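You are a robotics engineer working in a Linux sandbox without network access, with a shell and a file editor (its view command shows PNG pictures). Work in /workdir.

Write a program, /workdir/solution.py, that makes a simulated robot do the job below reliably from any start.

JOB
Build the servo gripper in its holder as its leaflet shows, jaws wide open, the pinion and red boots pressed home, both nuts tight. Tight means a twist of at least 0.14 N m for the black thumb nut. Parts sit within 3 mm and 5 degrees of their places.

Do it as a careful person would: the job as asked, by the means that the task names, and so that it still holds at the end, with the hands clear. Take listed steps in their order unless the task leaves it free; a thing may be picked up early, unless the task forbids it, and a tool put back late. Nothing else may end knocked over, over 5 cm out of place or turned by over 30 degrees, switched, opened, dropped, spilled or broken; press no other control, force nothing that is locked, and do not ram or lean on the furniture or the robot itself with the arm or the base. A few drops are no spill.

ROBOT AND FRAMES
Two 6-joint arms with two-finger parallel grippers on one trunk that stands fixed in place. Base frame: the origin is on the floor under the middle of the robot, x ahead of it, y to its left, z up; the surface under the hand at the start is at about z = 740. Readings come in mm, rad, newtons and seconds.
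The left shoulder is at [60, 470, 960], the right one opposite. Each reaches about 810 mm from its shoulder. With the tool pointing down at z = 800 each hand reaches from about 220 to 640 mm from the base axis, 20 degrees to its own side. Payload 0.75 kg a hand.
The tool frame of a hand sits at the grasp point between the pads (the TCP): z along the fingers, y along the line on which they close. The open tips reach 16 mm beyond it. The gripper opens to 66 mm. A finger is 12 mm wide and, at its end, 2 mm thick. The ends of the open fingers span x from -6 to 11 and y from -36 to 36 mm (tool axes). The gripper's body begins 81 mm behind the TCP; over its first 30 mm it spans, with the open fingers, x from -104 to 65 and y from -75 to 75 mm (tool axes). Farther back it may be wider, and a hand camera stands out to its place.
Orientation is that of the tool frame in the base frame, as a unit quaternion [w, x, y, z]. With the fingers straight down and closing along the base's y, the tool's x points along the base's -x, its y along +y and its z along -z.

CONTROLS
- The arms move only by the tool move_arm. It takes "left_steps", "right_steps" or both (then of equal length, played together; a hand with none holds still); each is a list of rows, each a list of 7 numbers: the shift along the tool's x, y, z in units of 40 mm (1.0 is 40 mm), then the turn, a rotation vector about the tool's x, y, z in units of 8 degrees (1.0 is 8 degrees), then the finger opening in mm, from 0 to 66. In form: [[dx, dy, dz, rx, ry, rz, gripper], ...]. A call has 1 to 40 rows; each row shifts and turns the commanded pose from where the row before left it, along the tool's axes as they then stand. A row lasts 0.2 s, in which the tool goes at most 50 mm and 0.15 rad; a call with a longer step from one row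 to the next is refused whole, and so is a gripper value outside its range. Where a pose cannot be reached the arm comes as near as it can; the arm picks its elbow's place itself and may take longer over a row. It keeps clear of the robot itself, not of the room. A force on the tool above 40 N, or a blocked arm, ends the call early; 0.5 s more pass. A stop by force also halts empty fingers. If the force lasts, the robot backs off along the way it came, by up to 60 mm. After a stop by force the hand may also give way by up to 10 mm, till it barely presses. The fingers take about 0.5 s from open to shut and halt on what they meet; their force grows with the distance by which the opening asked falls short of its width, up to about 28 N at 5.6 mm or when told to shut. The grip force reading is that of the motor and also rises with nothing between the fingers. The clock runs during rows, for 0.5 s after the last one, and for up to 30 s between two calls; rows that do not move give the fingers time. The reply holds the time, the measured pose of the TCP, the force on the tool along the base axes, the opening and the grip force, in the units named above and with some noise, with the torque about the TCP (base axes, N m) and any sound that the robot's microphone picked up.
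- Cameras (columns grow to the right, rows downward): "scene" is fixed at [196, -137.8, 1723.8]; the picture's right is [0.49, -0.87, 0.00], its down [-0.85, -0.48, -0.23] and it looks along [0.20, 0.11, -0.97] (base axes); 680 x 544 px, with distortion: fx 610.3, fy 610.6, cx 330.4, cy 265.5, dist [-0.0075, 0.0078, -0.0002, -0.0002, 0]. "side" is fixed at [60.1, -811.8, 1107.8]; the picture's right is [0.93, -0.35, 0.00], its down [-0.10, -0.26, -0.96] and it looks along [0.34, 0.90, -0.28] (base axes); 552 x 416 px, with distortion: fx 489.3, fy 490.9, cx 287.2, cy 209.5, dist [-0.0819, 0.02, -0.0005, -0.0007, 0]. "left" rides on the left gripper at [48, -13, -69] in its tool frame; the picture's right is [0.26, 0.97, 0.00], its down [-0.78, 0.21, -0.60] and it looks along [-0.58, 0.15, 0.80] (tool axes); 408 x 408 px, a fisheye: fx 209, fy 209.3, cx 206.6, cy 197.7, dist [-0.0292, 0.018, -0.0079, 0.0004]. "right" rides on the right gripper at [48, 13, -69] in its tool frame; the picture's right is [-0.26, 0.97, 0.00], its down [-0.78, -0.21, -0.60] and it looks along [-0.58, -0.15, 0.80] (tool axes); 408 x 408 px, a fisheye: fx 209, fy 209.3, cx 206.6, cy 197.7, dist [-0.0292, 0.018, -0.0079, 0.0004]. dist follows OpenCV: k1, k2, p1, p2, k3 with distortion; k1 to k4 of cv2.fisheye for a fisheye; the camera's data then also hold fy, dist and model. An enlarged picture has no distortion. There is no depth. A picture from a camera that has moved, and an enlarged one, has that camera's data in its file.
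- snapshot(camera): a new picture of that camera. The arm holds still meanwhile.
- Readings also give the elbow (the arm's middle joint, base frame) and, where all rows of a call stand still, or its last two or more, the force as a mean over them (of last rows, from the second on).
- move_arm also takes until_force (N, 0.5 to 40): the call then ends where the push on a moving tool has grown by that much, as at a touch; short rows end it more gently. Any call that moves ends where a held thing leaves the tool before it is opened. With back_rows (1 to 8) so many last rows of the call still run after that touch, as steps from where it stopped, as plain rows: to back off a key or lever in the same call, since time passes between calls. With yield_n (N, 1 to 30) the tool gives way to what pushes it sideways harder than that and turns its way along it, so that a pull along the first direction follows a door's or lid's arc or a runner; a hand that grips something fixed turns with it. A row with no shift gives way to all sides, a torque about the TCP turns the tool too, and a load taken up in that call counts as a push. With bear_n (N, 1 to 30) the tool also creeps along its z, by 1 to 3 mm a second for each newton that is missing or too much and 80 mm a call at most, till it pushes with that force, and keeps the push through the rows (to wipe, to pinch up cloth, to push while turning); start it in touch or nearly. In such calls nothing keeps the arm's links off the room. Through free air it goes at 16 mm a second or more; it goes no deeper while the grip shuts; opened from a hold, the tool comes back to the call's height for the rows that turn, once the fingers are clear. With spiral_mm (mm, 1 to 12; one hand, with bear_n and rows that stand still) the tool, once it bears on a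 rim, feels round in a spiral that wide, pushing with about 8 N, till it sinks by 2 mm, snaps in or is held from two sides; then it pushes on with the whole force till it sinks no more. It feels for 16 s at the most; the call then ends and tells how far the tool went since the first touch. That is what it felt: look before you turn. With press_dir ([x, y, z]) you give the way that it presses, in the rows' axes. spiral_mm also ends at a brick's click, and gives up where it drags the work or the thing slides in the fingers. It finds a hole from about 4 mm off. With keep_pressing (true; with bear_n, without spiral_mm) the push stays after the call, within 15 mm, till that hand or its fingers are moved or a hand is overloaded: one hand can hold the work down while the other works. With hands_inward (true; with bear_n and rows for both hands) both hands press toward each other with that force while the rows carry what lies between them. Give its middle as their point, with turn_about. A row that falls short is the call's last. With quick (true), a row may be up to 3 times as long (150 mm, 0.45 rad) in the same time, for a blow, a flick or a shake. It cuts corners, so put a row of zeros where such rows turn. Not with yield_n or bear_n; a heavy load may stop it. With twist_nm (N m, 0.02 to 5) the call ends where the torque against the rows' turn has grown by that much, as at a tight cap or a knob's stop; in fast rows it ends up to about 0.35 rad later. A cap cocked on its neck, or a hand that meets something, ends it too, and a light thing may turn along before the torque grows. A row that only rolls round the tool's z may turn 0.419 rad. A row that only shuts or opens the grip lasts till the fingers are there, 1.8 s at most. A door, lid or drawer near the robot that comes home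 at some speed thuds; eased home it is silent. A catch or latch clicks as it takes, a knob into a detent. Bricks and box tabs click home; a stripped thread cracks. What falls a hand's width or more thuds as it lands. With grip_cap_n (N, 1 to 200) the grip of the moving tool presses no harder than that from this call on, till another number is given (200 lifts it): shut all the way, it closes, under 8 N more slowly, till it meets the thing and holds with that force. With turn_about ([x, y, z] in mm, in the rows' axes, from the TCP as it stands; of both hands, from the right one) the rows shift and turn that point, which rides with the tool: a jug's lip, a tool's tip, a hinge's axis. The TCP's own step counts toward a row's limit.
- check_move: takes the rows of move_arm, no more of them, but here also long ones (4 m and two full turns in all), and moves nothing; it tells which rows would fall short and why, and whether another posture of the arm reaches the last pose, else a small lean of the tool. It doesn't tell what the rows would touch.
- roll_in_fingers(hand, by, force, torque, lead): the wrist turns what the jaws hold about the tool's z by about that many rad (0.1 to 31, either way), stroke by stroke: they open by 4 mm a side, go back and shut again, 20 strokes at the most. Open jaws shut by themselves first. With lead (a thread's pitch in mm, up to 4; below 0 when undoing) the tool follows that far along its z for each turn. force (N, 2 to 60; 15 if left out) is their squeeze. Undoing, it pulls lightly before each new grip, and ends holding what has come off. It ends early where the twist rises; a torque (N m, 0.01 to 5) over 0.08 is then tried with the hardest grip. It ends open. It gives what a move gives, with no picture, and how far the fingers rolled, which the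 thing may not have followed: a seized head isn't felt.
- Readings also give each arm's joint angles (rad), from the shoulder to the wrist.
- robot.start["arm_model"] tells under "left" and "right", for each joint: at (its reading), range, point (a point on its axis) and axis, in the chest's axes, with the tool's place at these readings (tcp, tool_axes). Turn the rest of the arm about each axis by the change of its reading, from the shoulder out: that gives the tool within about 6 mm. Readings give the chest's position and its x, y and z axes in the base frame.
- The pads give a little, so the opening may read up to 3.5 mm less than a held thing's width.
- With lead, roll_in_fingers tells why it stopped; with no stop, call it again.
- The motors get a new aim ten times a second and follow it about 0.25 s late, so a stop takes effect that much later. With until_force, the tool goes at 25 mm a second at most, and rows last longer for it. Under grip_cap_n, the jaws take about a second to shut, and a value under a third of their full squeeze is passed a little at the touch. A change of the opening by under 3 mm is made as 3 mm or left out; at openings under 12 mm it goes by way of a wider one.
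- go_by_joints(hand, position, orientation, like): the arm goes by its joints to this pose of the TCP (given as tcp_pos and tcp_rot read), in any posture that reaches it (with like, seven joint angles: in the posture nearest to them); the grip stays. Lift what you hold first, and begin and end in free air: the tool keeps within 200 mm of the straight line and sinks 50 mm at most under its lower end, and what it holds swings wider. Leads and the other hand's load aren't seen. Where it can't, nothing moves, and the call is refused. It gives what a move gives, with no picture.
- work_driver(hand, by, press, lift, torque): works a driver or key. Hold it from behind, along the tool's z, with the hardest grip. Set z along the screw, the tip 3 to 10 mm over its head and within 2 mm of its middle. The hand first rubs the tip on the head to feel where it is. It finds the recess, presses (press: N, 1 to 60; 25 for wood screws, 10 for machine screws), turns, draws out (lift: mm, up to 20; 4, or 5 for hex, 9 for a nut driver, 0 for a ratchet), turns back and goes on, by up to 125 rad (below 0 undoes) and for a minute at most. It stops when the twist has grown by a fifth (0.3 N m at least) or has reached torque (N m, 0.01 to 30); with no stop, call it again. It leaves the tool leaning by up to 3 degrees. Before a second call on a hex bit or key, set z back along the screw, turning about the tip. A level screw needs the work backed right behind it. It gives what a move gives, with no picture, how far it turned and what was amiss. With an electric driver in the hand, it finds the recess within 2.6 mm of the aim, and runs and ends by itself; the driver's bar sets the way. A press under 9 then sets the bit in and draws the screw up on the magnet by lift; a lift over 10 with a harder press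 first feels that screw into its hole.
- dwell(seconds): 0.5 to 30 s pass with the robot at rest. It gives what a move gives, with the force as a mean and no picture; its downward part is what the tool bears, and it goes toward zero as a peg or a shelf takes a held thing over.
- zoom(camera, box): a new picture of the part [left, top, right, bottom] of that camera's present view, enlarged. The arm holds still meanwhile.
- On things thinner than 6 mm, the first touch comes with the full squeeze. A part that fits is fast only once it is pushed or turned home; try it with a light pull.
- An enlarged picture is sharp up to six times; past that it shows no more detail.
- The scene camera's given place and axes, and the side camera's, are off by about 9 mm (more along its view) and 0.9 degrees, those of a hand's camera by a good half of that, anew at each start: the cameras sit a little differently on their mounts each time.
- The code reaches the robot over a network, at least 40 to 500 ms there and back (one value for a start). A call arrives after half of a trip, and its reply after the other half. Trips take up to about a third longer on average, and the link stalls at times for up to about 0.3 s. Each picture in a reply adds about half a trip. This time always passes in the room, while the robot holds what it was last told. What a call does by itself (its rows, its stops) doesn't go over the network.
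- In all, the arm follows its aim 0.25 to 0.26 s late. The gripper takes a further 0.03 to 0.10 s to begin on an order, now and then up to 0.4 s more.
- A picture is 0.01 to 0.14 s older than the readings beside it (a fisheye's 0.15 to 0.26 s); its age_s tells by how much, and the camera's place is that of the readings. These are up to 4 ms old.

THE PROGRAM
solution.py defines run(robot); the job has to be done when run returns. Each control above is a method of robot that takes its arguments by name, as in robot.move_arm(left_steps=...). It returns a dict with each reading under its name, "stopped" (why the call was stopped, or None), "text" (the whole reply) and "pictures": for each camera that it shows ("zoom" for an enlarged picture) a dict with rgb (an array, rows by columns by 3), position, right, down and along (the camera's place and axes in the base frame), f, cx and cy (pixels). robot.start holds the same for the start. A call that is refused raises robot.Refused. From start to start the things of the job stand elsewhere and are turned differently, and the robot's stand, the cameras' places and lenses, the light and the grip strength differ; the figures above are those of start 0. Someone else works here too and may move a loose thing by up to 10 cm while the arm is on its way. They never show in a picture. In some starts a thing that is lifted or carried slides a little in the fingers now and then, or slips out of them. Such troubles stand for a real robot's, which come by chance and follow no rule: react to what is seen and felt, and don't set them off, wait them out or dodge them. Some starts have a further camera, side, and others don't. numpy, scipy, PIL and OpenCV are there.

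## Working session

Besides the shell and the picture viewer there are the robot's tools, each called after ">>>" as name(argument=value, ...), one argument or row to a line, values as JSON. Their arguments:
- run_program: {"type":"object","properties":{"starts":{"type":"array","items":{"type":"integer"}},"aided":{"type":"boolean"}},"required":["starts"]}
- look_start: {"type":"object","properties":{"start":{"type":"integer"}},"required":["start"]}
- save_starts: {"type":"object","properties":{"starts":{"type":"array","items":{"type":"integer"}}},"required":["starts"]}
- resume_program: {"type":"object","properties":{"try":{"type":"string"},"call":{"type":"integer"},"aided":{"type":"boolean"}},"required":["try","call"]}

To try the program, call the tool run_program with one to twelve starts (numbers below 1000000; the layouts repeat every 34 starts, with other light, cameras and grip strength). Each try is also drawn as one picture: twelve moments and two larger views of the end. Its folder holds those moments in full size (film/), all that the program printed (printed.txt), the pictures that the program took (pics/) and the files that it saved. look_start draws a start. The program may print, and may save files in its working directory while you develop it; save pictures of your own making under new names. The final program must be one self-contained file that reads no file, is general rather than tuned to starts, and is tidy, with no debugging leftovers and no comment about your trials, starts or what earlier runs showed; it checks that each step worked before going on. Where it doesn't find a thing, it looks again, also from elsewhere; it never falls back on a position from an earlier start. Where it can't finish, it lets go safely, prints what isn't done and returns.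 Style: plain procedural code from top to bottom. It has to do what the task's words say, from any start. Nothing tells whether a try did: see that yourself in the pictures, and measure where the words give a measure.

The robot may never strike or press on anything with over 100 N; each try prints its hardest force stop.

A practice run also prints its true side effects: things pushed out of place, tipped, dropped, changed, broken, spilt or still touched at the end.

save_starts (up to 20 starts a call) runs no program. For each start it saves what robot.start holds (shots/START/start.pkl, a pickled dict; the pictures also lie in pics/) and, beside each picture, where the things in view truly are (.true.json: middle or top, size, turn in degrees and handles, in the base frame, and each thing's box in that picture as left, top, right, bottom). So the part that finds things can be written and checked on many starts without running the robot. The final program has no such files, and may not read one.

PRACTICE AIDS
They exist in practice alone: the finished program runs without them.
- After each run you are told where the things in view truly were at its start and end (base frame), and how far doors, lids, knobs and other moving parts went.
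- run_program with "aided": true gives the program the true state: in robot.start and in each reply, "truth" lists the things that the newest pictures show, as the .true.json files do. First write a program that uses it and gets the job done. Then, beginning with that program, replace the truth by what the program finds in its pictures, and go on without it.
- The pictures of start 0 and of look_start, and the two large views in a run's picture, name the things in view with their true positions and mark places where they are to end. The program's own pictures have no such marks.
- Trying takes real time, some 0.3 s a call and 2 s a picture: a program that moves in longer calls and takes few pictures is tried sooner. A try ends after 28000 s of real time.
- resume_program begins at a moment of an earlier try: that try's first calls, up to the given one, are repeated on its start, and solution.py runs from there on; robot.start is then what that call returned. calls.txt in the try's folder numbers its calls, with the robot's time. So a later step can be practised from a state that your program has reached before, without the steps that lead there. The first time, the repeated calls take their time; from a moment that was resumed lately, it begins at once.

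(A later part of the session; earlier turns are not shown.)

>>> run_program(
  starts=[32,33,476,477,478,479,480,481,482,483,484,485],
  aided=false,
)

```text
start 32: the program ran to its end; ended at 1359 s after 899 calls; force stops 0; side effects: none; picture: runs/054_start32/film.png
truly, at the start (base frame, mm): gripper servo middle [332.0, 89.0, 761.0], turned 83.0 degrees; guide plate middle [533.0, 206.0, 746.0], turned -176.0 degrees; gripper cover middle [456.0, -41.0, 744.0], turned 81.0 degrees; rack jaw middle [547.0, -17.0, 765.0], turned 138.0 degrees; rack jaw middle [365.0, 233.0, 765.0], turned -77.0 degrees; pinion middle [451.0, 217.0, 752.0], turned 9.0 degrees; finger boot middle [558.0, 125.0, 749.0], turned 111.0 degrees; black thumb nut middle [278.0, -29.0, 748.0], turned 25.0 degrees; finger boot middle [565.0, -97.0, 749.0], turned -145.0 degrees; black thumb nut middle [247.0, 98.0, 748.0], turned 101.0 degrees; battery middle [328.0, -175.0, 747.0], turned -86.0 degrees; yellow gear motor middle [405.0, -175.0, 751.0], turned -90.0 degrees; battery middle [286.0, -175.0, 747.0], turned -93.0 degrees; rover wheel middle [406.0, -255.0, 771.0], turned 0.0 degrees; gripper housing middle [485.0, 95.0, 778.0], turned -90.0 degrees; bumper middle [303.0, -285.0, 749.0], turned -96.0 degrees
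truly, at the end (base frame, mm): gripper servo middle [485.0, 85.0, 769.0], turned -90.0 degrees; guide plate middle [485.0, 95.0, 792.0], turned -90.0 degrees; gripper cover middle [484.0, 95.0, 802.0], turned 90.0 degrees; rack jaw middle [479.0, 110.0, 814.0], turned 90.0 degrees; rack jaw middle [491.0, 80.0, 814.0], turned -90.0 degrees; pinion middle [485.0, 95.0, 798.0], turned -119.0 degrees; finger boot middle [485.0, 55.0, 831.0], turned 90.0 degrees; black thumb nut middle [518.0, 95.0, 814.0], turned 135.0 degrees; finger boot middle [485.0, 135.0, 831.0], turned 90.0 degrees; black thumb nut middle [452.0, 95.0, 814.0], turned -45.0 degrees; spacer sleeve middle [310.0, -470.0, 754.0], turned 90.0 degrees; spacer sleeve middle [316.0, -420.0, 754.0], turned 90.0 degrees; spacer sleeve middle [310.0, -370.0, 754.0], turned 90.0 degrees; rover chassis middle [480.0, -420.0, 780.0], turned -90.0 degrees; bumper middle [303.0, -285.0, 749.0], turned -96.0 degrees; rover wheel middle [406.0, -255.0, 771.0], turned 0.0 degrees
The gripper is built.

start 33: the program ran to its end; ended at 1579 s after 1081 calls; force stops 0; side effects: none; picture: runs/054_start33/film.png
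truly, at the start (base frame, mm): gripper servo middle [472.0, 202.0, 761.0], turned 50.0 degrees; guide plate middle [611.0, 182.0, 746.0], turned -75.0 degrees; gripper cover middle [399.0, 174.0, 744.0], turned 180.0 degrees; rack jaw middle [403.0, 45.0, 765.0], turned -10.0 degrees; rack jaw middle [467.0, -103.0, 765.0], turned -119.0 degrees; pinion middle [384.0, -80.0, 752.0], turned -108.0 degrees; finger boot middle [595.0, -109.0, 749.0], turned 179.0 degrees; black thumb nut middle [634.0, 34.0, 748.0], turned 121.0 degrees; finger boot middle [340.0, 37.0, 749.0], turned -104.0 degrees; black thumb nut middle [382.0, -37.0, 748.0], turned -179.0 degrees; battery middle [378.0, -225.0, 747.0], turned -86.0 degrees; yellow gear motor middle [455.0, -225.0, 751.0], turned -90.0 degrees; battery middle [336.0, -225.0, 747.0], turned -93.0 degrees; rover wheel middle [456.0, -305.0, 771.0], turned 0.0 degrees; bumper middle [353.0, -335.0, 749.0], turned -96.0 degrees; gripper housing middle [535.0, 45.0, 778.0], turned -90.0 degrees
truly, at the end (base frame, mm): gripper servo middle [535.0, 35.0, 769.0], turned -90.0 degrees; guide plate middle [536.0, 45.0, 792.0], turned -89.0 degrees; gripper cover middle [535.0, 45.0, 802.0], turned -90.0 degrees; rack jaw middle [542.0, 29.0, 814.0], turned -89.0 degrees; rack jaw middle [529.0, 60.0, 814.0], turned 91.0 degrees; pinion middle [535.0, 45.0, 798.0], turned -91.0 degrees; finger boot middle [535.0, 85.0, 831.0], turned 91.0 degrees; black thumb nut middle [502.0, 45.0, 814.0], turned 98.0 degrees; finger boot middle [537.0, 4.0, 831.0], turned 91.0 degrees; black thumb nut middle [568.0, 45.0, 814.0], turned 63.0 degrees; spacer sleeve middle [366.0, -470.0, 754.0], turned 90.0 degrees; spacer sleeve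 middle [360.0, -520.0, 754.0], turned 90.0 degrees; spacer sleeve middle [360.0, -420.0, 754.0], turned 90.0 degrees; bumper middle [353.0, -335.0, 749.0], turned -96.0 degrees; rover wheel middle [456.0, -305.0, 771.0], turned 0.0 degrees; rover chassis middle [530.0, -470.0, 780.0], turned -90.0 degrees
The gripper is built.

start 476: the program ran to its end; ended at 1504 s after 856 calls; force stops 0; side effects: none; picture: runs/054_start476/film.png
truly, at the start (base frame, mm): gripper servo middle [381.0, 93.0, 761.0], turned -78.0 degrees; guide plate middle [519.0, 86.0, 746.0], turned 10.0 degrees; gripper cover middle [408.0, -231.0, 744.0], turned 125.0 degrees; rack jaw middle [321.0, -243.0, 765.0], turned -106.0 degrees; rack jaw middle [290.0, 56.0, 765.0], turned -135.0 degrees; pinion middle [393.0, -153.0, 752.0], turned -139.0 degrees; finger boot middle [578.0, -190.0, 749.0], turned 178.0 degrees; black thumb nut middle [414.0, -97.0, 748.0], turned -86.0 degrees; finger boot middle [503.0, -173.0, 749.0], turned 71.0 degrees; black thumb nut middle [594.0, -50.0, 748.0], turned -105.0 degrees; yellow gear motor middle [405.0, -325.0, 751.0], turned -90.0 degrees; battery middle [328.0, -325.0, 747.0], turned -86.0 degrees; battery middle [286.0, -325.0, 747.0], turned -93.0 degrees; rover wheel middle [406.0, -405.0, 771.0], turned 0.0 degrees; bumper middle [303.0, -435.0, 749.0], turned -96.0 degrees; controller deck middle [546.0, -346.0, 750.0], turned -93.0 degrees
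truly, at the end (base frame, mm): gripper servo middle [486.0, -65.0, 769.0], turned -90.0 degrees; guide plate middle [486.0, -55.0, 792.0], turned -90.0 degrees; gripper cover middle [485.0, -55.0, 802.0], turned -91.0 degrees; rack jaw middle [492.0, -70.0, 814.0], turned -90.0 degrees; rack jaw middle [480.0, -40.0, 814.0], turned 90.0 degrees; pinion middle [486.0, -55.0, 798.0], turned -165.0 degrees; finger boot middle [486.0, -15.0, 831.0], turned 89.0 degrees; black thumb nut middle [518.0, -55.0, 814.0], turned -66.0 degrees; finger boot middle [486.0, -95.0, 831.0], turned -90.0 degrees; black thumb nut middle [452.0, -55.0, 814.0], turned -171.0 degrees; bumper middle [303.0, -435.0, 749.0], turned -96.0 degrees; spacer sleeve middle [310.0, -520.0, 754.0], turned 90.0 degrees; rover wheel middle [406.0, -405.0, 771.0], turned 0.0 degrees; spacer sleeve middle [316.0, -570.0, 754.0], turned 90.0 degrees; spacer sleeve middle [310.0, -620.0, 754.0], turned 90.0 degrees; battery middle [286.0, -325.0, 747.0], turned -93.0 degrees
The gripper is built.

start 477: the program ran to its end; ended at 1393 s after 956 calls; force stops 0; side effects: none; picture: runs/054_start477/film.png
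truly, at the start (base frame, mm): gripper servo middle [393.0, -128.0, 761.0], turned -44.0 degrees; guide plate middle [536.0, 136.0, 746.0], turned -98.0 degrees; gripper cover middle [528.0, -142.0, 744.0], turned -18.0 degrees; rack jaw middle [572.0, 13.0, 765.0], turned -103.0 degrees; rack jaw middle [288.0, 150.0, 765.0], turned -150.0 degrees; pinion middle [453.0, -147.0, 752.0], turned -161.0 degrees; finger boot middle [596.0, -90.0, 749.0], turned -62.0 degrees; black thumb nut middle [292.0, -197.0, 748.0], turned -3.0 degrees; finger boot middle [274.0, -40.0, 749.0], turned -42.0 degrees; black thumb nut middle [268.0, -138.0, 748.0], turned 146.0 degrees; gripper housing middle [485.0, -5.0, 778.0], turned -90.0 degrees; yellow gear motor middle [405.0, -275.0, 751.0], turned -90.0 degrees; battery middle [328.0, -275.0, 747.0], turned -86.0 degrees; battery middle [286.0, -275.0, 747.0], turned -93.0 degrees; rover wheel middle [406.0, -355.0, 771.0], turned 0.0 degrees; bumper middle [303.0, -385.0, 749.0], turned -96.0 degrees
truly, at the end (base frame, mm): gripper servo middle [485.0, -15.0, 769.0], turned -91.0 degrees; guide plate middle [485.0, -5.0, 792.0], turned -90.0 degrees; gripper cover middle [484.0, -5.0, 802.0], turned -90.0 degrees; rack jaw middle [479.0, 10.0, 814.0], turned 90.0 degrees; rack jaw middle [491.0, -20.0, 814.0], turned -90.0 degrees; pinion middle [485.0, -5.0, 798.0], turned -90.0 degrees; finger boot middle [485.0, 35.0, 831.0], turned 91.0 degrees; black thumb nut middle [452.0, -5.0, 814.0], turned -99.0 degrees; finger boot middle [485.0, -45.0, 831.0], turned -90.0 degrees; black thumb nut middle [518.0, -5.0, 814.0], turned 23.0 degrees; spacer sleeve middle [310.0, -470.0, 754.0], turned 90.0 degrees; spacer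 sleeve middle [316.0, -520.0, 754.0], turned 90.0 degrees; bumper middle [303.0, -385.0, 749.0], turned -96.0 degrees; spacer sleeve middle [310.0, -570.0, 754.0], turned 90.0 degrees; rover wheel middle [406.0, -355.0, 771.0], turned 0.0 degrees; rover chassis middle [480.0, -520.0, 780.0], turned -90.0 degrees
The gripper is built.

start 478: the program ran to its end; ended at 1378 s after 892 calls; force stops 0; side effects: none; picture: runs/054_start478/film.png
truly, at the start (base frame, mm): gripper servo middle [377.0, -57.0, 761.0], turned -120.0 degrees; guide plate middle [494.0, 130.0, 746.0], turned -96.0 degrees; gripper cover middle [440.0, -165.0, 744.0], turned -132.0 degrees; rack jaw middle [359.0, 136.0, 765.0], turned 73.0 degrees; rack jaw middle [289.0, 196.0, 765.0], turned -169.0 degrees; pinion middle [356.0, -218.0, 752.0], turned -147.0 degrees; finger boot middle [287.0, 3.0, 749.0], turned 113.0 degrees; black thumb nut middle [521.0, -109.0, 748.0], turned -80.0 degrees; finger boot middle [399.0, 72.0, 749.0], turned -171.0 degrees; black thumb nut middle [312.0, 58.0, 748.0], turned -32.0 degrees; gripper housing middle [485.0, -5.0, 778.0], turned -90.0 degrees; battery middle [328.0, -275.0, 747.0], turned -86.0 degrees; yellow gear motor middle [405.0, -275.0, 751.0], turned -90.0 degrees; battery middle [286.0, -275.0, 747.0], turned -93.0 degrees; rover wheel middle [406.0, -355.0, 771.0], turned 0.0 degrees; bumper middle [303.0, -385.0, 749.0], turned -96.0 degrees
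truly, at the end (base frame, mm): gripper servo middle [485.0, -14.0, 769.0], turned -90.0 degrees; guide plate middle [486.0, -4.0, 792.0], turned -90.0 degrees; gripper cover middle [485.0, -4.0, 802.0], turned -91.0 degrees; rack jaw middle [492.0, -20.0, 814.0], turned -89.0 degrees; rack jaw middle [479.0, 11.0, 814.0], turned 90.0 degrees; pinion middle [485.0, -4.0, 798.0], turned 139.0 degrees; finger boot middle [486.0, -45.0, 831.0], turned -89.0 degrees; black thumb nut middle [452.0, -4.0, 814.0], turned -117.0 degrees; finger boot middle [485.0, 36.0, 831.0], turned 90.0 degrees; black thumb nut middle [518.0, -4.0, 814.0], turned -113.0 degrees; spacer sleeve middle [310.0, -470.0, 754.0], turned 90.0 degrees; spacer sleeve middle [316.0, -520.0, 754.0], turned 90.0 degrees; bumper middle [303.0, -385.0, 749.0], turned -96.0 degrees; spacer sleeve middle [310.0, -570.0, 754.0], turned 90.0 degrees; rover wheel middle [406.0, -355.0, 771.0], turned 0.0 degrees; rover chassis middle [480.0, -520.0, 780.0], turned -90.0 degrees
The gripper is built.

start 479: the program ran to its end; ended at 1337 s after 839 calls; force stops 0; side effects: none; picture: runs/054_start479/film.png
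truly, at the start (base frame, mm): gripper servo middle [372.0, 76.0, 761.0], turned -143.0 degrees; guide plate middle [597.0, -35.0, 746.0], turned -62.0 degrees; gripper cover middle [371.0, 242.0, 744.0], turned 56.0 degrees; rack jaw middle [595.0, 208.0, 765.0], turned -149.0 degrees; rack jaw middle [428.0, -77.0, 765.0], turned -157.0 degrees; pinion middle [314.0, -39.0, 752.0], turned -87.0 degrees; finger boot middle [421.0, 164.0, 749.0], turned -95.0 degrees; black thumb nut middle [304.0, 151.0, 748.0], turned -122.0 degrees; finger boot middle [513.0, 234.0, 749.0], turned 177.0 degrees; black thumb nut middle [452.0, 77.0, 748.0], turned 27.0 degrees; battery middle [336.0, -175.0, 747.0], turned -93.0 degrees; battery middle [378.0, -175.0, 747.0], turned -86.0 degrees; yellow gear motor middle [455.0, -175.0, 751.0], turned -90.0 degrees; gripper housing middle [535.0, 95.0, 778.0], turned -90.0 degrees; rover wheel middle [456.0, -255.0, 771.0], turned 0.0 degrees; bumper middle [353.0, -285.0, 749.0], turned -96.0 degrees
truly, at the end (base frame, mm): gripper servo middle [535.0, 85.0, 769.0], turned -90.0 degrees; guide plate middle [535.0, 95.0, 792.0], turned -90.0 degrees; gripper cover middle [534.0, 95.0, 802.0], turned -90.0 degrees; rack jaw middle [541.0, 81.0, 814.0], turned -89.0 degrees; rack jaw middle [529.0, 110.0, 814.0], turned 90.0 degrees; pinion middle [535.0, 95.0, 798.0], turned -121.0 degrees; finger boot middle [536.0, 55.0, 831.0], turned 91.0 degrees; black thumb nut middle [502.0, 95.0, 814.0], turned -133.0 degrees; finger boot middle [535.0, 135.0, 831.0], turned 90.0 degrees; black thumb nut middle [568.0, 95.0, 814.0], turned -90.0 degrees; spacer sleeve middle [360.0, -470.0, 754.0], turned 90.0 degrees; spacer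 sleeve middle [366.0, -420.0, 754.0], turned 90.0 degrees; spacer sleeve middle [360.0, -370.0, 754.0], turned 90.0 degrees; bumper middle [353.0, -285.0, 749.0], turned -96.0 degrees; rover chassis middle [530.0, -420.0, 780.0], turned -90.0 degrees; rover wheel middle [456.0, -255.0, 771.0], turned 0.0 degrees
The gripper is built.

start 480: the program ran to its end; ended at 1579 s after 1053 calls; force stops 0; side effects: none; picture: runs/054_start480/film.png
truly, at the start (base frame, mm): gripper servo middle [351.0, -175.0, 761.0], turned -81.0 degrees; guide plate middle [561.0, 111.0, 746.0], turned 19.0 degrees; gripper cover middle [561.0, -126.0, 744.0], turned -41.0 degrees; rack jaw middle [412.0, -67.0, 765.0], turned 21.0 degrees; rack jaw middle [366.0, 22.0, 765.0], turned -112.0 degrees; pinion middle [470.0, -214.0, 752.0], turned -145.0 degrees; finger boot middle [459.0, 127.0, 749.0], turned 67.0 degrees; black thumb nut middle [335.0, -107.0, 748.0], turned -160.0 degrees; finger boot middle [317.0, 101.0, 749.0], turned 92.0 degrees; black thumb nut middle [641.0, -72.0, 748.0], turned 122.0 degrees; battery middle [336.0, -275.0, 747.0], turned -93.0 degrees; battery middle [378.0, -275.0, 747.0], turned -86.0 degrees; yellow gear motor middle [455.0, -275.0, 751.0], turned -90.0 degrees; gripper housing middle [535.0, -5.0, 778.0], turned -90.0 degrees; rover wheel middle [456.0, -355.0, 771.0], turned 0.0 degrees; bumper middle [353.0, -385.0, 749.0], turned -96.0 degrees
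truly, at the end (base frame, mm): gripper servo middle [535.0, -15.0, 769.0], turned -91.0 degrees; guide plate middle [535.0, -5.0, 792.0], turned 90.0 degrees; gripper cover middle [534.0, -5.0, 802.0], turned -90.0 degrees; rack jaw middle [541.0, -20.0, 814.0], turned -90.0 degrees; rack jaw middle [529.0, 10.0, 814.0], turned 90.0 degrees; pinion middle [535.0, -5.0, 798.0], turned -77.0 degrees; finger boot middle [535.0, 35.0, 831.0], turned 90.0 degrees; black thumb nut middle [502.0, -5.0, 814.0], turned -113.0 degrees; finger boot middle [535.0, -45.0, 831.0], turned -90.0 degrees; black thumb nut middle [568.0, -5.0, 814.0], turned 113.0 degrees; spacer sleeve middle [360.0, -470.0, 754.0], turned 90.0 degrees; spacer sleeve middle [366.0, -520.0, 754.0], turned 90.0 degrees; bumper middle [353.0, -385.0, 749.0], turned -96.0 degrees; spacer sleeve middle [360.0, -570.0, 754.0], turned 90.0 degrees; rover wheel middle [456.0, -355.0, 771.0], turned 0.0 degrees; battery middle [336.0, -275.0, 747.0], turned -93.0 degrees
The gripper is built.

start 481: the program ran to its end; ended at 1246 s after 833 calls; force stops 0; side effects: none; picture: runs/054_start481/film.png
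truly, at the start (base frame, mm): gripper servo middle [515.0, -15.0, 761.0], turned -161.0 degrees; guide plate middle [530.0, 284.0, 746.0], turned 174.0 degrees; gripper cover middle [424.0, 45.0, 744.0], turned -82.0 degrees; rack jaw middle [378.0, 118.0, 765.0], turned 25.0 degrees; rack jaw middle [295.0, 140.0, 765.0], turned 83.0 degrees; pinion middle [391.0, -44.0, 752.0], turned 114.0 degrees; finger boot middle [335.0, 5.0, 749.0], turned 18.0 degrees; black thumb nut middle [577.0, 54.0, 748.0], turned -40.0 degrees; finger boot middle [513.0, 43.0, 749.0], turned 4.0 degrees; black thumb nut middle [245.0, 263.0, 748.0], turned -110.0 degrees; battery middle [328.0, -125.0, 747.0], turned -86.0 degrees; yellow gear motor middle [405.0, -125.0, 751.0], turned -90.0 degrees; battery middle [286.0, -125.0, 747.0], turned -93.0 degrees; gripper housing middle [485.0, 145.0, 778.0], turned -90.0 degrees; rover wheel middle [406.0, -205.0, 771.0], turned 0.0 degrees; bumper middle [303.0, -235.0, 749.0], turned -96.0 degrees
truly, at the end (base frame, mm): gripper servo middle [486.0, 134.0, 769.0], turned -90.0 degrees; guide plate middle [486.0, 145.0, 792.0], turned 90.0 degrees; gripper cover middle [485.0, 144.0, 802.0], turned -90.0 degrees; rack jaw middle [480.0, 160.0, 814.0], turned 90.0 degrees; rack jaw middle [492.0, 130.0, 814.0], turned -90.0 degrees; pinion middle [486.0, 144.0, 798.0], turned 75.0 degrees; finger boot middle [486.0, 185.0, 831.0], turned 90.0 degrees; black thumb nut middle [518.0, 145.0, 814.0], turned -3.0 degrees; finger boot middle [486.0, 105.0, 831.0], turned 91.0 degrees; black thumb nut middle [452.0, 145.0, 814.0], turned -82.0 degrees; spacer sleeve middle [310.0, -420.0, 754.0], turned 90.0 degrees; spacer sleeve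 middle [316.0, -370.0, 754.0], turned 90.0 degrees; spacer sleeve middle [310.0, -320.0, 754.0], turned 90.0 degrees; rover chassis middle [480.0, -370.0, 780.0], turned -90.0 degrees; bumper middle [303.0, -235.0, 749.0], turned -96.0 degrees; rover wheel middle [406.0, -205.0, 771.0], turned 0.0 degrees
The gripper is built.

start 482: the program ran to its end; ended at 1511 s after 962 calls; force stops 0; side effects: none; picture: runs/054_start482/film.png
truly, at the start (base frame, mm): gripper servo middle [284.0, -4.0, 761.0], turned 27.0 degrees; guide plate middle [410.0, 127.0, 746.0], turned -15.0 degrees; gripper cover middle [375.0, 2.0, 744.0], turned -138.0 degrees; rack jaw middle [283.0, -114.0, 765.0], turned -113.0 degrees; rack jaw middle [290.0, 87.0, 765.0], turned -107.0 degrees; pinion middle [428.0, -101.0, 752.0], turned -39.0 degrees; finger boot middle [512.0, -130.0, 749.0], turned -58.0 degrees; black thumb nut middle [551.0, 89.0, 748.0], turned -120.0 degrees; finger boot middle [583.0, 14.0, 749.0], turned 71.0 degrees; black thumb nut middle [375.0, -84.0, 748.0], turned -36.0 degrees; gripper housing middle [485.0, -5.0, 778.0], turned -90.0 degrees; battery middle [286.0, -275.0, 747.0], turned -93.0 degrees; battery middle [328.0, -275.0, 747.0], turned -86.0 degrees; yellow gear motor middle [405.0, -275.0, 751.0], turned -90.0 degrees; rover wheel middle [406.0, -355.0, 771.0], turned 0.0 degrees; bumper middle [303.0, -385.0, 749.0], turned -96.0 degrees
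truly, at the end (base frame, mm): gripper servo middle [485.0, -15.0, 769.0], turned -90.0 degrees; guide plate middle [486.0, -5.0, 792.0], turned -90.0 degrees; gripper cover middle [485.0, -5.0, 802.0], turned -90.0 degrees; rack jaw middle [479.0, 10.0, 814.0], turned 91.0 degrees; rack jaw middle [492.0, -19.0, 814.0], turned -90.0 degrees; pinion middle [485.0, -5.0, 798.0], turned 15.0 degrees; finger boot middle [485.0, 35.0, 831.0], turned 91.0 degrees; black thumb nut middle [452.0, -5.0, 814.0], turned -76.0 degrees; finger boot middle [486.0, -45.0, 831.0], turned -90.0 degrees; black thumb nut middle [518.0, -5.0, 814.0], turned 1.0 degrees; spacer sleeve middle [310.0, -470.0, 754.0], turned 90.0 degrees; spacer sleeve middle [316.0, -520.0, 754.0], turned 90.0 degrees; spacer sleeve middle [310.0, -570.0, 754.0], turned 90.0 degrees; bumper middle [303.0, -385.0, 749.0], turned -96.0 degrees; rover wheel middle [406.0, -355.0, 771.0], turned 0.0 degrees; rover chassis middle [480.0, -520.0, 780.0], turned -90.0 degrees
The gripper is built.

start 483: the program ran to its end; ended at 1371 s after 925 calls; force stops 0; side effects: none; picture: runs/054_start483/film.png
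truly, at the start (base frame, mm): gripper servo middle [442.0, -216.0, 761.0], turned -120.0 degrees; guide plate middle [464.0, 88.0, 746.0], turned -159.0 degrees; gripper cover middle [328.0, -224.0, 744.0], turned -134.0 degrees; rack jaw middle [646.0, -13.0, 765.0], turned -75.0 degrees; rack jaw middle [345.0, 95.0, 765.0], turned -114.0 degrees; pinion middle [561.0, -228.0, 752.0], turned -68.0 degrees; finger boot middle [304.0, -43.0, 749.0], turned 79.0 degrees; black thumb nut middle [422.0, -93.0, 748.0], turned -108.0 degrees; finger boot middle [513.0, -165.0, 749.0], turned 31.0 degrees; black thumb nut middle [409.0, -4.0, 748.0], turned 36.0 degrees; rover wheel middle [456.0, -405.0, 771.0], turned 0.0 degrees; yellow gear motor middle [455.0, -325.0, 751.0], turned -90.0 degrees; battery middle [378.0, -325.0, 747.0], turned -86.0 degrees; battery middle [336.0, -325.0, 747.0], turned -93.0 degrees; bumper middle [353.0, -435.0, 749.0], turned -96.0 degrees; controller deck middle [596.0, -346.0, 750.0], turned -93.0 degrees
truly, at the end (base frame, mm): gripper servo middle [535.0, -65.0, 769.0], turned -91.0 degrees; guide plate middle [535.0, -55.0, 792.0], turned -90.0 degrees; gripper cover middle [534.0, -55.0, 802.0], turned 90.0 degrees; rack jaw middle [541.0, -69.0, 814.0], turned -90.0 degrees; rack jaw middle [529.0, -40.0, 814.0], turned 89.0 degrees; pinion middle [535.0, -55.0, 798.0], turned 0.0 degrees; finger boot middle [535.0, -94.0, 831.0], turned -90.0 degrees; black thumb nut middle [502.0, -55.0, 814.0], turned -24.0 degrees; finger boot middle [536.0, -15.0, 831.0], turned -91.0 degrees; black thumb nut middle [568.0, -55.0, 814.0], turned 47.0 degrees; bumper middle [353.0, -435.0, 749.0], turned -96.0 degrees; spacer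 sleeve middle [360.0, -520.0, 754.0], turned 90.0 degrees; spacer sleeve middle [366.0, -570.0, 754.0], turned 90.0 degrees; rover wheel middle [456.0, -405.0, 771.0], turned 0.0 degrees; battery middle [336.0, -325.0, 747.0], turned -93.0 degrees; spacer sleeve middle [360.0, -620.0, 754.0], turned 90.0 degrees
The gripper is built.

start 484: the program ran to its end; ended at 1384 s after 829 calls; force stops 0; side effects: none; picture: runs/054_start484/film.png
truly, at the start (base frame, mm): gripper servo middle [370.0, 6.0, 761.0], turned 153.0 degrees; guide plate middle [502.0, 174.0, 746.0], turned -177.0 degrees; gripper cover middle [566.0, -118.0, 744.0], turned -99.0 degrees; rack jaw middle [389.0, 195.0, 765.0], turned -139.0 degrees; rack jaw middle [357.0, 111.0, 765.0], turned 42.0 degrees; pinion middle [559.0, -35.0, 752.0], turned -14.0 degrees; finger boot middle [289.0, 6.0, 749.0], turned -174.0 degrees; black thumb nut middle [384.0, -76.0, 748.0], turned 70.0 degrees; finger boot middle [370.0, -147.0, 749.0], turned -160.0 degrees; black thumb nut middle [305.0, -55.0, 748.0], turned -122.0 degrees; battery middle [328.0, -225.0, 747.0], turned -86.0 degrees; battery middle [286.0, -225.0, 747.0], turned -93.0 degrees; yellow gear motor middle [405.0, -225.0, 751.0], turned -90.0 degrees; rover wheel middle [406.0, -305.0, 771.0], turned 0.0 degrees; bumper middle [303.0, -335.0, 749.0], turned -96.0 degrees; gripper housing middle [485.0, 45.0, 778.0], turned -90.0 degrees
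truly, at the end (base frame, mm): gripper servo middle [485.0, 35.0, 769.0], turned -90.0 degrees; guide plate middle [485.0, 46.0, 792.0], turned 90.0 degrees; gripper cover middle [485.0, 46.0, 802.0], turned -91.0 degrees; rack jaw middle [492.0, 30.0, 814.0], turned -90.0 degrees; rack jaw middle [479.0, 61.0, 814.0], turned 90.0 degrees; pinion middle [485.0, 45.0, 798.0], turned -15.0 degrees; finger boot middle [485.0, 86.0, 831.0], turned 91.0 degrees; black thumb nut middle [452.0, 46.0, 814.0], turned 104.0 degrees; finger boot middle [486.0, 5.0, 831.0], turned -90.0 degrees; black thumb nut middle [518.0, 46.0, 814.0], turned -121.0 degrees; spacer sleeve middle [316.0, -470.0, 754.0], turned 90.0 degrees; spacer sleeve middle [310.0, -520.0, 754.0], turned 90.0 degrees; spacer sleeve middle [310.0, -420.0, 754.0], turned 90.0 degrees; bumper middle [303.0, -335.0, 749.0], turned -96.0 degrees; rover chassis middle [480.0, -470.0, 780.0], turned -90.0 degrees; rover wheel middle [406.0, -305.0, 771.0], turned 0.0 degrees
The gripper is built.

start 485: the program ran to its end; ended at 1439 s after 867 calls; force stops 0; side effects: none; picture: runs/054_start485/film.png
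truly, at the start (base frame, mm): gripper servo middle [579.0, -124.0, 761.0], turned -145.0 degrees; guide plate middle [544.0, 72.0, 746.0], turned 151.0 degrees; gripper cover middle [495.0, -210.0, 744.0], turned -172.0 degrees; rack jaw middle [375.0, -97.0, 765.0], turned -10.0 degrees; rack jaw middle [386.0, -223.0, 765.0], turned -54.0 degrees; pinion middle [279.0, 22.0, 752.0], turned 161.0 degrees; finger boot middle [350.0, -40.0, 749.0], turned -122.0 degrees; black thumb nut middle [302.0, -113.0, 748.0], turned 18.0 degrees; finger boot middle [337.0, 51.0, 749.0], turned 146.0 degrees; black thumb nut middle [255.0, -61.0, 748.0], turned 167.0 degrees; rover wheel middle [406.0, -405.0, 771.0], turned 0.0 degrees; yellow gear motor middle [405.0, -325.0, 751.0], turned -90.0 degrees; controller deck middle [546.0, -346.0, 750.0], turned -93.0 degrees; battery middle [328.0, -325.0, 747.0], turned -86.0 degrees; gripper housing middle [485.0, -55.0, 778.0], turned -90.0 degrees; battery middle [286.0, -325.0, 747.0], turned -93.0 degrees
truly, at the end (base frame, mm): gripper servo middle [485.0, -65.0, 769.0], turned -90.0 degrees; guide plate middle [485.0, -54.0, 792.0], turned 90.0 degrees; gripper cover middle [484.0, -55.0, 802.0], turned 90.0 degrees; rack jaw middle [491.0, -70.0, 814.0], turned -90.0 degrees; rack jaw middle [479.0, -40.0, 814.0], turned 90.0 degrees; pinion middle [485.0, -55.0, 798.0], turned 75.0 degrees; finger boot middle [485.0, -94.0, 833.0], turned 90.0 degrees; black thumb nut middle [518.0, -55.0, 814.0], turned -80.0 degrees; finger boot middle [485.0, -15.0, 831.0], turned 90.0 degrees; black thumb nut middle [452.0, -55.0, 814.0], turned -26.0 degrees; bumper middle [303.0, -435.0, 749.0], turned -96.0 degrees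; spacer sleeve middle [310.0, -520.0, 754.0], turned 90.0 degrees; rover wheel middle [406.0, -405.0, 771.0], turned 0.0 degrees; spacer sleeve middle [316.0, -570.0, 754.0], turned 90.0 degrees; spacer sleeve middle [310.0, -620.0, 754.0], turned 90.0 degrees; battery middle [286.0, -325.0, 747.0], turned -93.0 degrees
The gripper is built.
```

```bash
cd /workdir; awk '$1>=1750 && $1<=1800' runs/053_start461/log.txt | grep -vE " (refine|settle|sink|aim) " | cut -c1-230; sed -n '/^def push_home/,/^def wide_open/p' src/k_steps.py; grep -n "PRESS_POINTS" -B2 -A4 src/k_steps.py | head -40
```

```text
1750 2452 built rack right found 0.72 n 63 [0.5 -0.3 0.4 -0.1 0.3 0.3]
1752 2455 in hand found 0.66 n 106 [0. -0. -0. 0. 0.2 -0. ]
1756 2460 peck (0, 0) 3.5 [0.3 0.3 -2.5 -0.4 -0.2 0.6] [-13. -5. 7.]
1757 2461 peck (0, 0) 6.0 [0.2 0.3 -2.7 -0.4 -0.2 0.6] [-2. -1. 4.]
1758 2467 peck (0, 0) None [3.8 -2.1 -14.1 -0.9 -0.8 0.5] [-1. -0. 2.]
1760 2467 in hand found 0.60 n 118 [0.1 -0.1 -0.1 0.4 1.1 -0.5]
1762 2469 slid [-0.5 0.3 3. 0.7 -0.2 -0.1] [-1. -2. 3.]
1763 2471 slid [-0.3 -0.1 0.7 0.2 -0. -0.2] [-12. -5. 7.]
1764 2472 slid [-0.3 0.1 0.7 0.3 0. -0.2] [-10. -5. 6.]
1765 2472 in hand found 0.60 n 114 [0. 0. -0.1 -0.2 -0.1 -0. ]
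1766 2472 on the post True [-0.1 0.3 1. 0.3 -0.1 -0.4] [([570.0, -104.0, 749.0], -153.0, 90, [740.0, 759.0]), ([586.0, -31.0, 833.0], -91.0, 2, [820.0, 845.0])]
1767 2474 pressed 7 [26.5 0.5 78.6] [10.2 4.8 10.2] ''
1769 2477 opened out [-1.4 -1.1 0.5] [6. 5. -1.]
1770 2478 opened out [2.2 0. 1.2] [9. 4. -3.]
1772 2480 opened [-0.3 0.4 -0.3] [6. 3. -2.]
1777 2483 built boot right found 0.64 n 157 [0.3 -0.2 0.3 0.3 0.4 -0.2]
1781 2492 built boot right found 0.69 n 157 [0.7 -0.5 0.3 0.7 0.2 0.1]
1784 2498 TEXT heard: snap
1786 2501 pressed 10 [39.1 0.4 107.2] [-9.2 -7.6 13.3] 'snap'
1787 2502 pressed 15 [39. 0.8 106.9] [7.9 7.7 21.9] 'snap'
1788 2503 pressed 20 [39.5 0.4 106.8] [7.3 6. 27.9] 'snap'
1791 2507 pushed 1.072467479113243 'snap' [([570.0, -104.0, 749.0], -153.0, 90, [740.0, 759.0]), ([585.0, -45.0, 833.0], -90.0, 0, [821.0, 845.0])]
1794 2511 built boot scene found 0.65 n 137 [0.8 0.3 0.3 0.2 -0.1 0.1]
1794 2511 jaw 40.38981494435556 [([579.0, 9.0, 814.0], 90.0, 0, [789.0, 839.0]), ([591.0, -21.0, 814.0], -90.0, 0, [789.0, 839.0])] []
1794 2511 STEP boot [([570.0, -104.0, 749.0], -153.0, 90, [740.0, 759.0]), ([585.0, -45.0, 833.0], -90.0, 0, [821.0, 845.0])] []
1794 2511 CHECKPOINT done boot cpu 128
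1796 2511 fixtures 728.0 [array([191., 5.])]
1798 2511 built rack scene found 0.73 n 200 [-1.4 0.8 0.7 0.1 -0.1 0.3]
1798 2511 plan boot part 0.1 seat 2.0 direct inf best 8.2 right move at [-2. 0. 13.] z [-0.94 0. 0.34] x [-0.34 0. -0.94] (1, array([380. , -56.8, 749. , -69.3, -69.3, -69.3]))
1799 2522 TRAVEL SHORT None (array([3.98, 4.12, 18.32]), array([0.03, -0.03, -0. ]))
1800 2522 part boot True [-0.8 -0.3 0. 0. 0. -0.4]
def push_home(work, part):
    """Press a part that stands in its seat home with the shut fingertips, where it is highest. Tells whether it is."""
    kind = part["kind"]
    point = max(PRESS_POINTS[kind], key=lambda point: apply(from_six(part["off"]), point)[2] - 0.01 * abs(point[1]))
    arm, in_part = pressing_hand(work, part, point)
    make_room(work, arm)
    travel(work, arm, lifted(holder_pose(work) @ part["seat"] @ in_part, 38), 0)
    off = look_at_seated(work, arm["hand"], part)
    off = np.zeros(6) if off is None else off
    tool = holder_pose(work) @ part["seat"] @ shift(off[0], 0, 0) @ in_part
    height, work["heard"] = max(apply(from_six(off), point)[2] - point[2], 0), "snap" if part["snapped"] else ""
    sink(work, arm, tool, (height + 14, height + 5))
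    arm["bound"] = True
    sink(work, arm, tool, np.arange(height, -3, -3))
    press_till_snap(work, arm, tool, TIP, PRESS_FORCES[kind], 20)
    height = -miss(work, arm, tool)[0][2]
    peek(work, "pushed")  #D
    ease_off(work, arm)
    arm["bound"] = False
    housing_touched(work)
    glide(work, arm, within_reach(arm, lifted(tool, 35)), 8.0)
    note("pushed", height, repr(work["heard"]), truth(kind))  #D
    part["snapped"] = "snap" in work["heard"]
    if kind != "plate" and height > -3:
        return height < (3.0 if part["snapped"] else 0.8)
    part["off"] = confirm_seated(work, arm, part)
    if not is_seated(kind, part["off"]):
        lose(part)
    return kind == "plate" and lies_flat(part["off"])


def open_jaw(work, part):
    """Take a jaw by its post or its boot and slide it wide open."""
    holds, seated = holds_for(work, part), holder_pose(work) @ part["seat"]
    costs = hold_costs(work, part, seated, APPROACH_GAP - 1, ("build",)) + [grasp["cost"] for _, grasp in holds]
    if costs.min() == np.inf:
        return
    arm, grasp = holds[np.argmin(costs)]
    pose = best_hold(work, arm, part["kind"], seated, grasp, obstacles(work, but=part), APPROACH_GAP - 1)[1]
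    in_seat = inverse(seated) @ pose @ grasp["pose"]
    make_room(work, arm)
    travel(work, arm, lifted(pose @ grasp["pose"], LOOK_HEIGHT), min(grasp["width"] + 2 * APPROACH_GAP, WIDE_OPEN))
    look_at_housing(work, arm["hand"])
    jaw_place(work, arm["hand"], part["seat"])
    if settle(work, arm, holder_pose(work) @ part["seat"] @ in_seat, (24, 14, 5, 0)):
        arm["bound"] = True
        grip(work, arm, part["kind"])
        push_outward(work, arm, holder_pose(work) @ wide_open(part["seat"]) @ in_seat, part["seat"])
        housing_touched(work)
    let_go(work, arm, grasp["width"])


def keep_open(work, part):
    """See to it that a jaw is wide open. Tells whether it is."""
    for tries_left in (2, 1, 0):
        place = find_jaw(work, part["seat"])
        note("jaw", place, truth("rack"), truth("holder"))  #D
        if place is None:
            lose(part)
            return False
        if place > JAW_OPEN - (0.8 if tries_left == 2 else 1.5):
            return True
        if tries_left:
            open_jaw(work, part)
    return False
25-
26-# Where the fingertips may press a part home, and with how many newtons, one after the other.
27:PRESS_POINTS = {kind: [(0, 0, SHAPES[kind]["high"][2])] for kind in ("pinion", "boot")}
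28:PRESS_POINTS["plate"] = [(x, y, 4) for x in (-26, 26) for y in (-STUD_Y, 0, STUD_Y)]
29:PRESS_FORCES = {kind: (10, 15, 20, 24, 28, 31) for kind in PRESS_POINTS} | {"plate": (8, 12)}
30-
31-# For each kind: how truly it has to be aimed in mm, and how far from its middle that still counts.
32-FITS = {"servo": (0.3, 20), "plate": (0.25, 33), "pinion": (0.25, 12), "rack": (0.3, 35), "cover": (0.25, 33),
33-        "nut": (0.25, 0), "boot": (0.5, 10)}
--
321-    """Press a part that stands in its seat home with the shut fingertips, where it is highest. Tells whether it is."""
322-    kind = part["kind"]
323:    point = max(PRESS_POINTS[kind], key=lambda point: apply(from_six(part["off"]), point)[2] - 0.01 * abs(point[1]))
324-    arm, in_part = pressing_hand(work, part, point)
325-    make_room(work, arm)
326-    travel(work, arm, lifted(holder_pose(work) @ part["seat"] @ in_part, 38), 0)
327-    off = look_at_seated(work, arm["hand"], part)
```

```bash
cd /workdir; grep -h "STEP boot" runs/04[5-9]_*/log.txt runs/05*/log.txt | grep -oE "\[[0-9.]+, -?[0-9.]+, 83[0-9]\.0\]" | awk '{print $3}' | sort | uniq -c; grep -lE "STEP boot.* 83[2-9]\.0\], " runs/04[5-9]_*/log.txt runs/05*/log.txt; cat src/k_steps.py | sed -n 1,175p
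```

```text
    203 831.0]
      2 833.0]
runs/053_start461/log.txt
# ---------------------------------------------------------------------------
# Building in
# ---------------------------------------------------------------------------

JAW_OPEN, BOOT_HEIGHT = 39.6, 29.6

# How far from the housing's middle a jaw is looked for, since a touch slides it inward.
JAW_PLACES = (20, 25, 30, 35, 40)

# How high over its seat a nut stands on its stud: with the stud's tip in its hole, and on its rim.
NUT_ON_STUD = (6.2, 7.1)

# The leaflet's steps in their order, with each part's seat in the housing's frame.
STEPS = [("servo", shift(10, 0, 7.7)), ("plate", shift(0, 0, 45)), ("pinion", shift(0, 0, 45.5)),
         ("rack", shift(JAW_OPEN, 0, 49)), ("rack", turn_z(np.pi) @ shift(JAW_OPEN, 0, 49)), ("cover", shift(0, 0, 57)),
         ("nut", shift(0, STUD_Y, 65)), ("nut", shift(0, -STUD_Y, 65)),
         ("boot", shift(JAW_OPEN, 0, 49 + BOOT_HEIGHT)), ("boot", turn_z(np.pi) @ shift(JAW_OPEN, 0, 49 + BOOT_HEIGHT))]

# For each kind: how high over its seat it first touches, how far it has to sink from there to be in,
# and how high and at how many degrees it may stand once it is let go.
ENTRY = {"servo": 25.5, "plate": 28, "pinion": 4.5, "rack": 9, "cover": 16, "nut": 8, "boot": 20.5}
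ENTERED = {kind: 4.2 for kind in ENTRY} | {"pinion": 2.6}
STANDS_HIGH = {kind: 2.8 for kind in ENTRY} | {"plate": 5.5, "pinion": 4.5, "nut": 9.5, "boot": 14}
LEANS = {kind: 4.5 for kind in ENTRY} | {"plate": 8, "nut": 9, "boot": 9}

# Where the fingertips may press a part home, and with how many newtons, one after the other.
PRESS_POINTS = {kind: [(0, 0, SHAPES[kind]["high"][2])] for kind in ("pinion", "boot")}
PRESS_POINTS["plate"] = [(x, y, 4) for x in (-26, 26) for y in (-STUD_Y, 0, STUD_Y)]
PRESS_FORCES = {kind: (10, 15, 20, 24, 28, 31) for kind in PRESS_POINTS} | {"plate": (8, 12)}

# For each kind: how truly it has to be aimed in mm, and how far from its middle that still counts.
FITS = {"servo": (0.3, 20), "plate": (0.25, 33), "pinion": (0.25, 12), "rack": (0.3, 35), "cover": (0.25, 33),
        "nut": (0.25, 0), "boot": (0.5, 10)}
OFFSETS = [(0, 0), (0, 0), (0.8, 0), (-0.8, 0), (0, 0.8), (0, -0.8), (1.1, 1.1), (-1.1, -1.1), (1.1, -1.1), (-1.1, 1.1)]


def over_seat(work, arm, seat, height):
    return carrying_to(arm, lifted(holder_pose(work) @ seat, height))


def seat_miss(work, arm, seat):
    """How the held part lies against its seat, along the holder's axes."""
    pose = inverse(holder_pose(work)) @ true_tool(work, arm) @ arm["in hand"]
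    return np.concatenate([pose[:3, 3] - seat[:3, 3], to_six(pose @ inverse(seat))[3:]])


def look_at_built(work, camera, part, slides, heights):
    """How a part that was built in lies against its seat, along the seat's axes, or None if it is not seen there.

    It is looked for at each of the slides along its seat, and at each of the heights over it.
    """
    kind, pose = part["kind"], holder_pose(work) @ part["seat"]
    shifts = [shift(along, 0, height) for height in heights for along in slides]
    view = take_view(work, camera, np.vstack([apply(pose @ off, SHAPES[kind]["corners"]) for off in shifts]), 8)
    to_camera = inverse(true_camera(work, view))
    screens = hand_screens(work, view) + placed(to_camera @ holder_pose(work), built_bodies(work, but=part))
    pivot = to_camera @ pose
    starts = [about(pivot, off) for off in shifts]
    if kind == "plate":
        starts += [about(pivot, shift(0, 0, 2.5) @ tilt(side * 4 * DEG)) for tilt in (turn_x, turn_y) for side in SIDES]
    doubt = spread([2 + np.ptp(slides), 1.0, 1.5 + max(heights)], 2)
    fit = locate(view, [(SHAPES[kind], pivot)], pivot, doubt, screens, starts, 4, 3 + len(starts) // 2,
                 colour_weigher(work, view, part))
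    note("built", kind, camera, "found %.2f n %d" % (fit["found"], fit["count"]), six(from_six(fit["six"])))  #D
    sketch(view, "built", [(SHAPES[kind], fit["motion"] @ pivot)], screens)  #D
    return fit["six"] if fit["found"] > EDGES_NEEDED[kind] and fit["count"] > 20 else None


def look_at_seated(work, camera, part):
    """Like look_at_built, for a part that may still stand high."""
    look_at_housing(work, camera)
    slides = (0, -6, 6) if part["kind"] in ("rack", "boot") else (0,)
    return look_at_built(work, camera, part, slides, np.arange(0, STANDS_HIGH[part["kind"]], 3.5))


def is_seated(kind, off):
    """Whether a part that lies so far off its seat is in it, if not yet pressed or screwed home or slid open."""
    if off is None:
        return False
    along = 14 if kind in ("rack", "boot") else 2.8
    turned = abs(off[5]) if SYMMETRY[kind] <= 2 else 0
    return (abs(off[0]) < along and abs(off[1]) < 2.8 and -4 < off[2] < STANDS_HIGH[kind]
            and max(np.hypot(*off[3:5]), turned) < LEANS[kind] * DEG)


def lies_flat(off):
    return off is not None and off[2] < 1.5 and np.hypot(*off[3:5]) < 1.5 * DEG


def confirm_seated(work, arm, part):
    """Like look_at_seated. Where the first view has the part off its seat, two more views have their say."""
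    offs = [look_at_seated(work, arm["hand"], part)]
    for swing in () if is_seated(part["kind"], offs[0]) else (35, -35):
        camera = go_and_look(work, (holder_pose(work) @ part["seat"])[:3, 3], swing, 100)
        offs.append(look_at_seated(work, camera, part) if camera else None)
    seen = [off for off in offs if off is not None]
    return np.median(seen, axis=0) if len(seen) > len(offs) / 2 else None


def jaw_parts(work, seat):
    """The rack and the boot that are built in on the seat's side."""
    return [part for part in work["parts"] if part["state"] == "built" and part["kind"] in ("rack", "boot")
            and part["seat"][0, 3] * seat[0, 3] > 0]


def jaw_place(work, camera, seat, places=()):
    """Look how far out the jaw on the seat's side has slid, and keep that in mind. Gives how far, or None.

    It counts only if it is seen near where it was, or near one of the given places.
    """
    parts = sorted(jaw_parts(work, seat), key=lambda part: part["kind"])
    way, was = parts[0]["seat"][0, [0, 3]]
    slides = np.array([0] + [way * (np.sign(was) * place - was) for place in places])
    off = look_at_built(work, camera, parts[0], slides, (0,))
    if off is None or np.abs(off[0] - slides).min() > 3 or not is_seated(parts[0]["kind"], np.append(0, off[1:])):
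        return None
    place = min(abs((parts[0]["seat"] @ from_six(off))[0, 3]), JAW_OPEN + 1.2)
    for part in parts:
        part["seat"] = shift(np.sign(seat[0, 3]) * place - part["seat"][0, 3], 0, 0) @ part["seat"]
    return place


def find_jaw(work, seat):
    """Like jaw_place, from the scene camera and else from a hand."""
    make_room(work)
    look_at_housing(work, "scene")
    place = jaw_place(work, "scene", seat, JAW_PLACES)
    for swing in (0, 40, -40):
        camera = go_and_look(work, (holder_pose(work) @ seat)[:3, 3], swing, 100) if place is None else None
        if camera:
            look_at_housing(work, camera)
            place = jaw_place(work, camera, seat, JAW_PLACES)
    return place


def seat_now(work, kind, seat):
    """A boot's seat goes with its rack."""
    if kind != "boot":
        return seat
    return shift(jaw_parts(work, seat)[0]["seat"][0, 3] - seat[0, 3], 0, 0) @ seat


def look_again(work, arm, seat, mm, degrees):
    """Look at the held part and at where it is to go. Tells whether it is still held so that it can go there."""
    seen = look_in_hand(work, arm, mm, degrees)
    look_at_housing(work, arm["hand"])
    let_go_at = lifted(seat, NUT_ON_STUD[0] * (arm["holds"]["kind"] == "nut"))
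    return seen and hold_for(work, arm, holder_pose(work) @ let_go_at, may_turn=False)[0] < 29


def stands_upright(work, arm, seat):
    """Whether the held part is still in line with its seat; one that catches on a rim turns in the fingers."""
    return np.linalg.norm(seat_miss(work, arm, seat)[3:5]) < 12 * DEG


def bring_over(work, arm, seat):
    """Bring the held part close over its seat. Gives the seat, turned as the hand needs it; None if it can't go in."""
    kind, (cost, pose) = arm["holds"]["kind"], hold_for(work, arm, holder_pose(work) @ seat)
    if cost > 29:
        return None
    angles = stroke_range(work, arm, lifted(pose, 5), arm["grasp"], 3.0) if kind == "nut" else []
    seat = inverse(holder_pose(work)) @ pose @ turn_z(angles[len(angles) // 4] if len(angles) else 0)
    travel(work, arm, over_seat(work, arm, seat, ENTRY[kind] + 22))
    if not look_again(work, arm, seat, 2.5, 4):
        return None
    if kind == "boot":
        jaw_place(work, arm["hand"], seat)
        seat = seat_now(work, kind, seat)
    sink(work, arm, over_seat(work, arm, seat, ENTRY[kind]), (11,), arm["in hand"][:3, 3])
    return seat if look_again(work, arm, seat, 0.6, 1) else None


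def peck(work, arm, seat, offset):
    """One try to get the held part started in its seat, so far off the seat's axis. Tells whether it went in."""
    kind, point = arm["holds"]["kind"], arm["in hand"][:3, 3]
```

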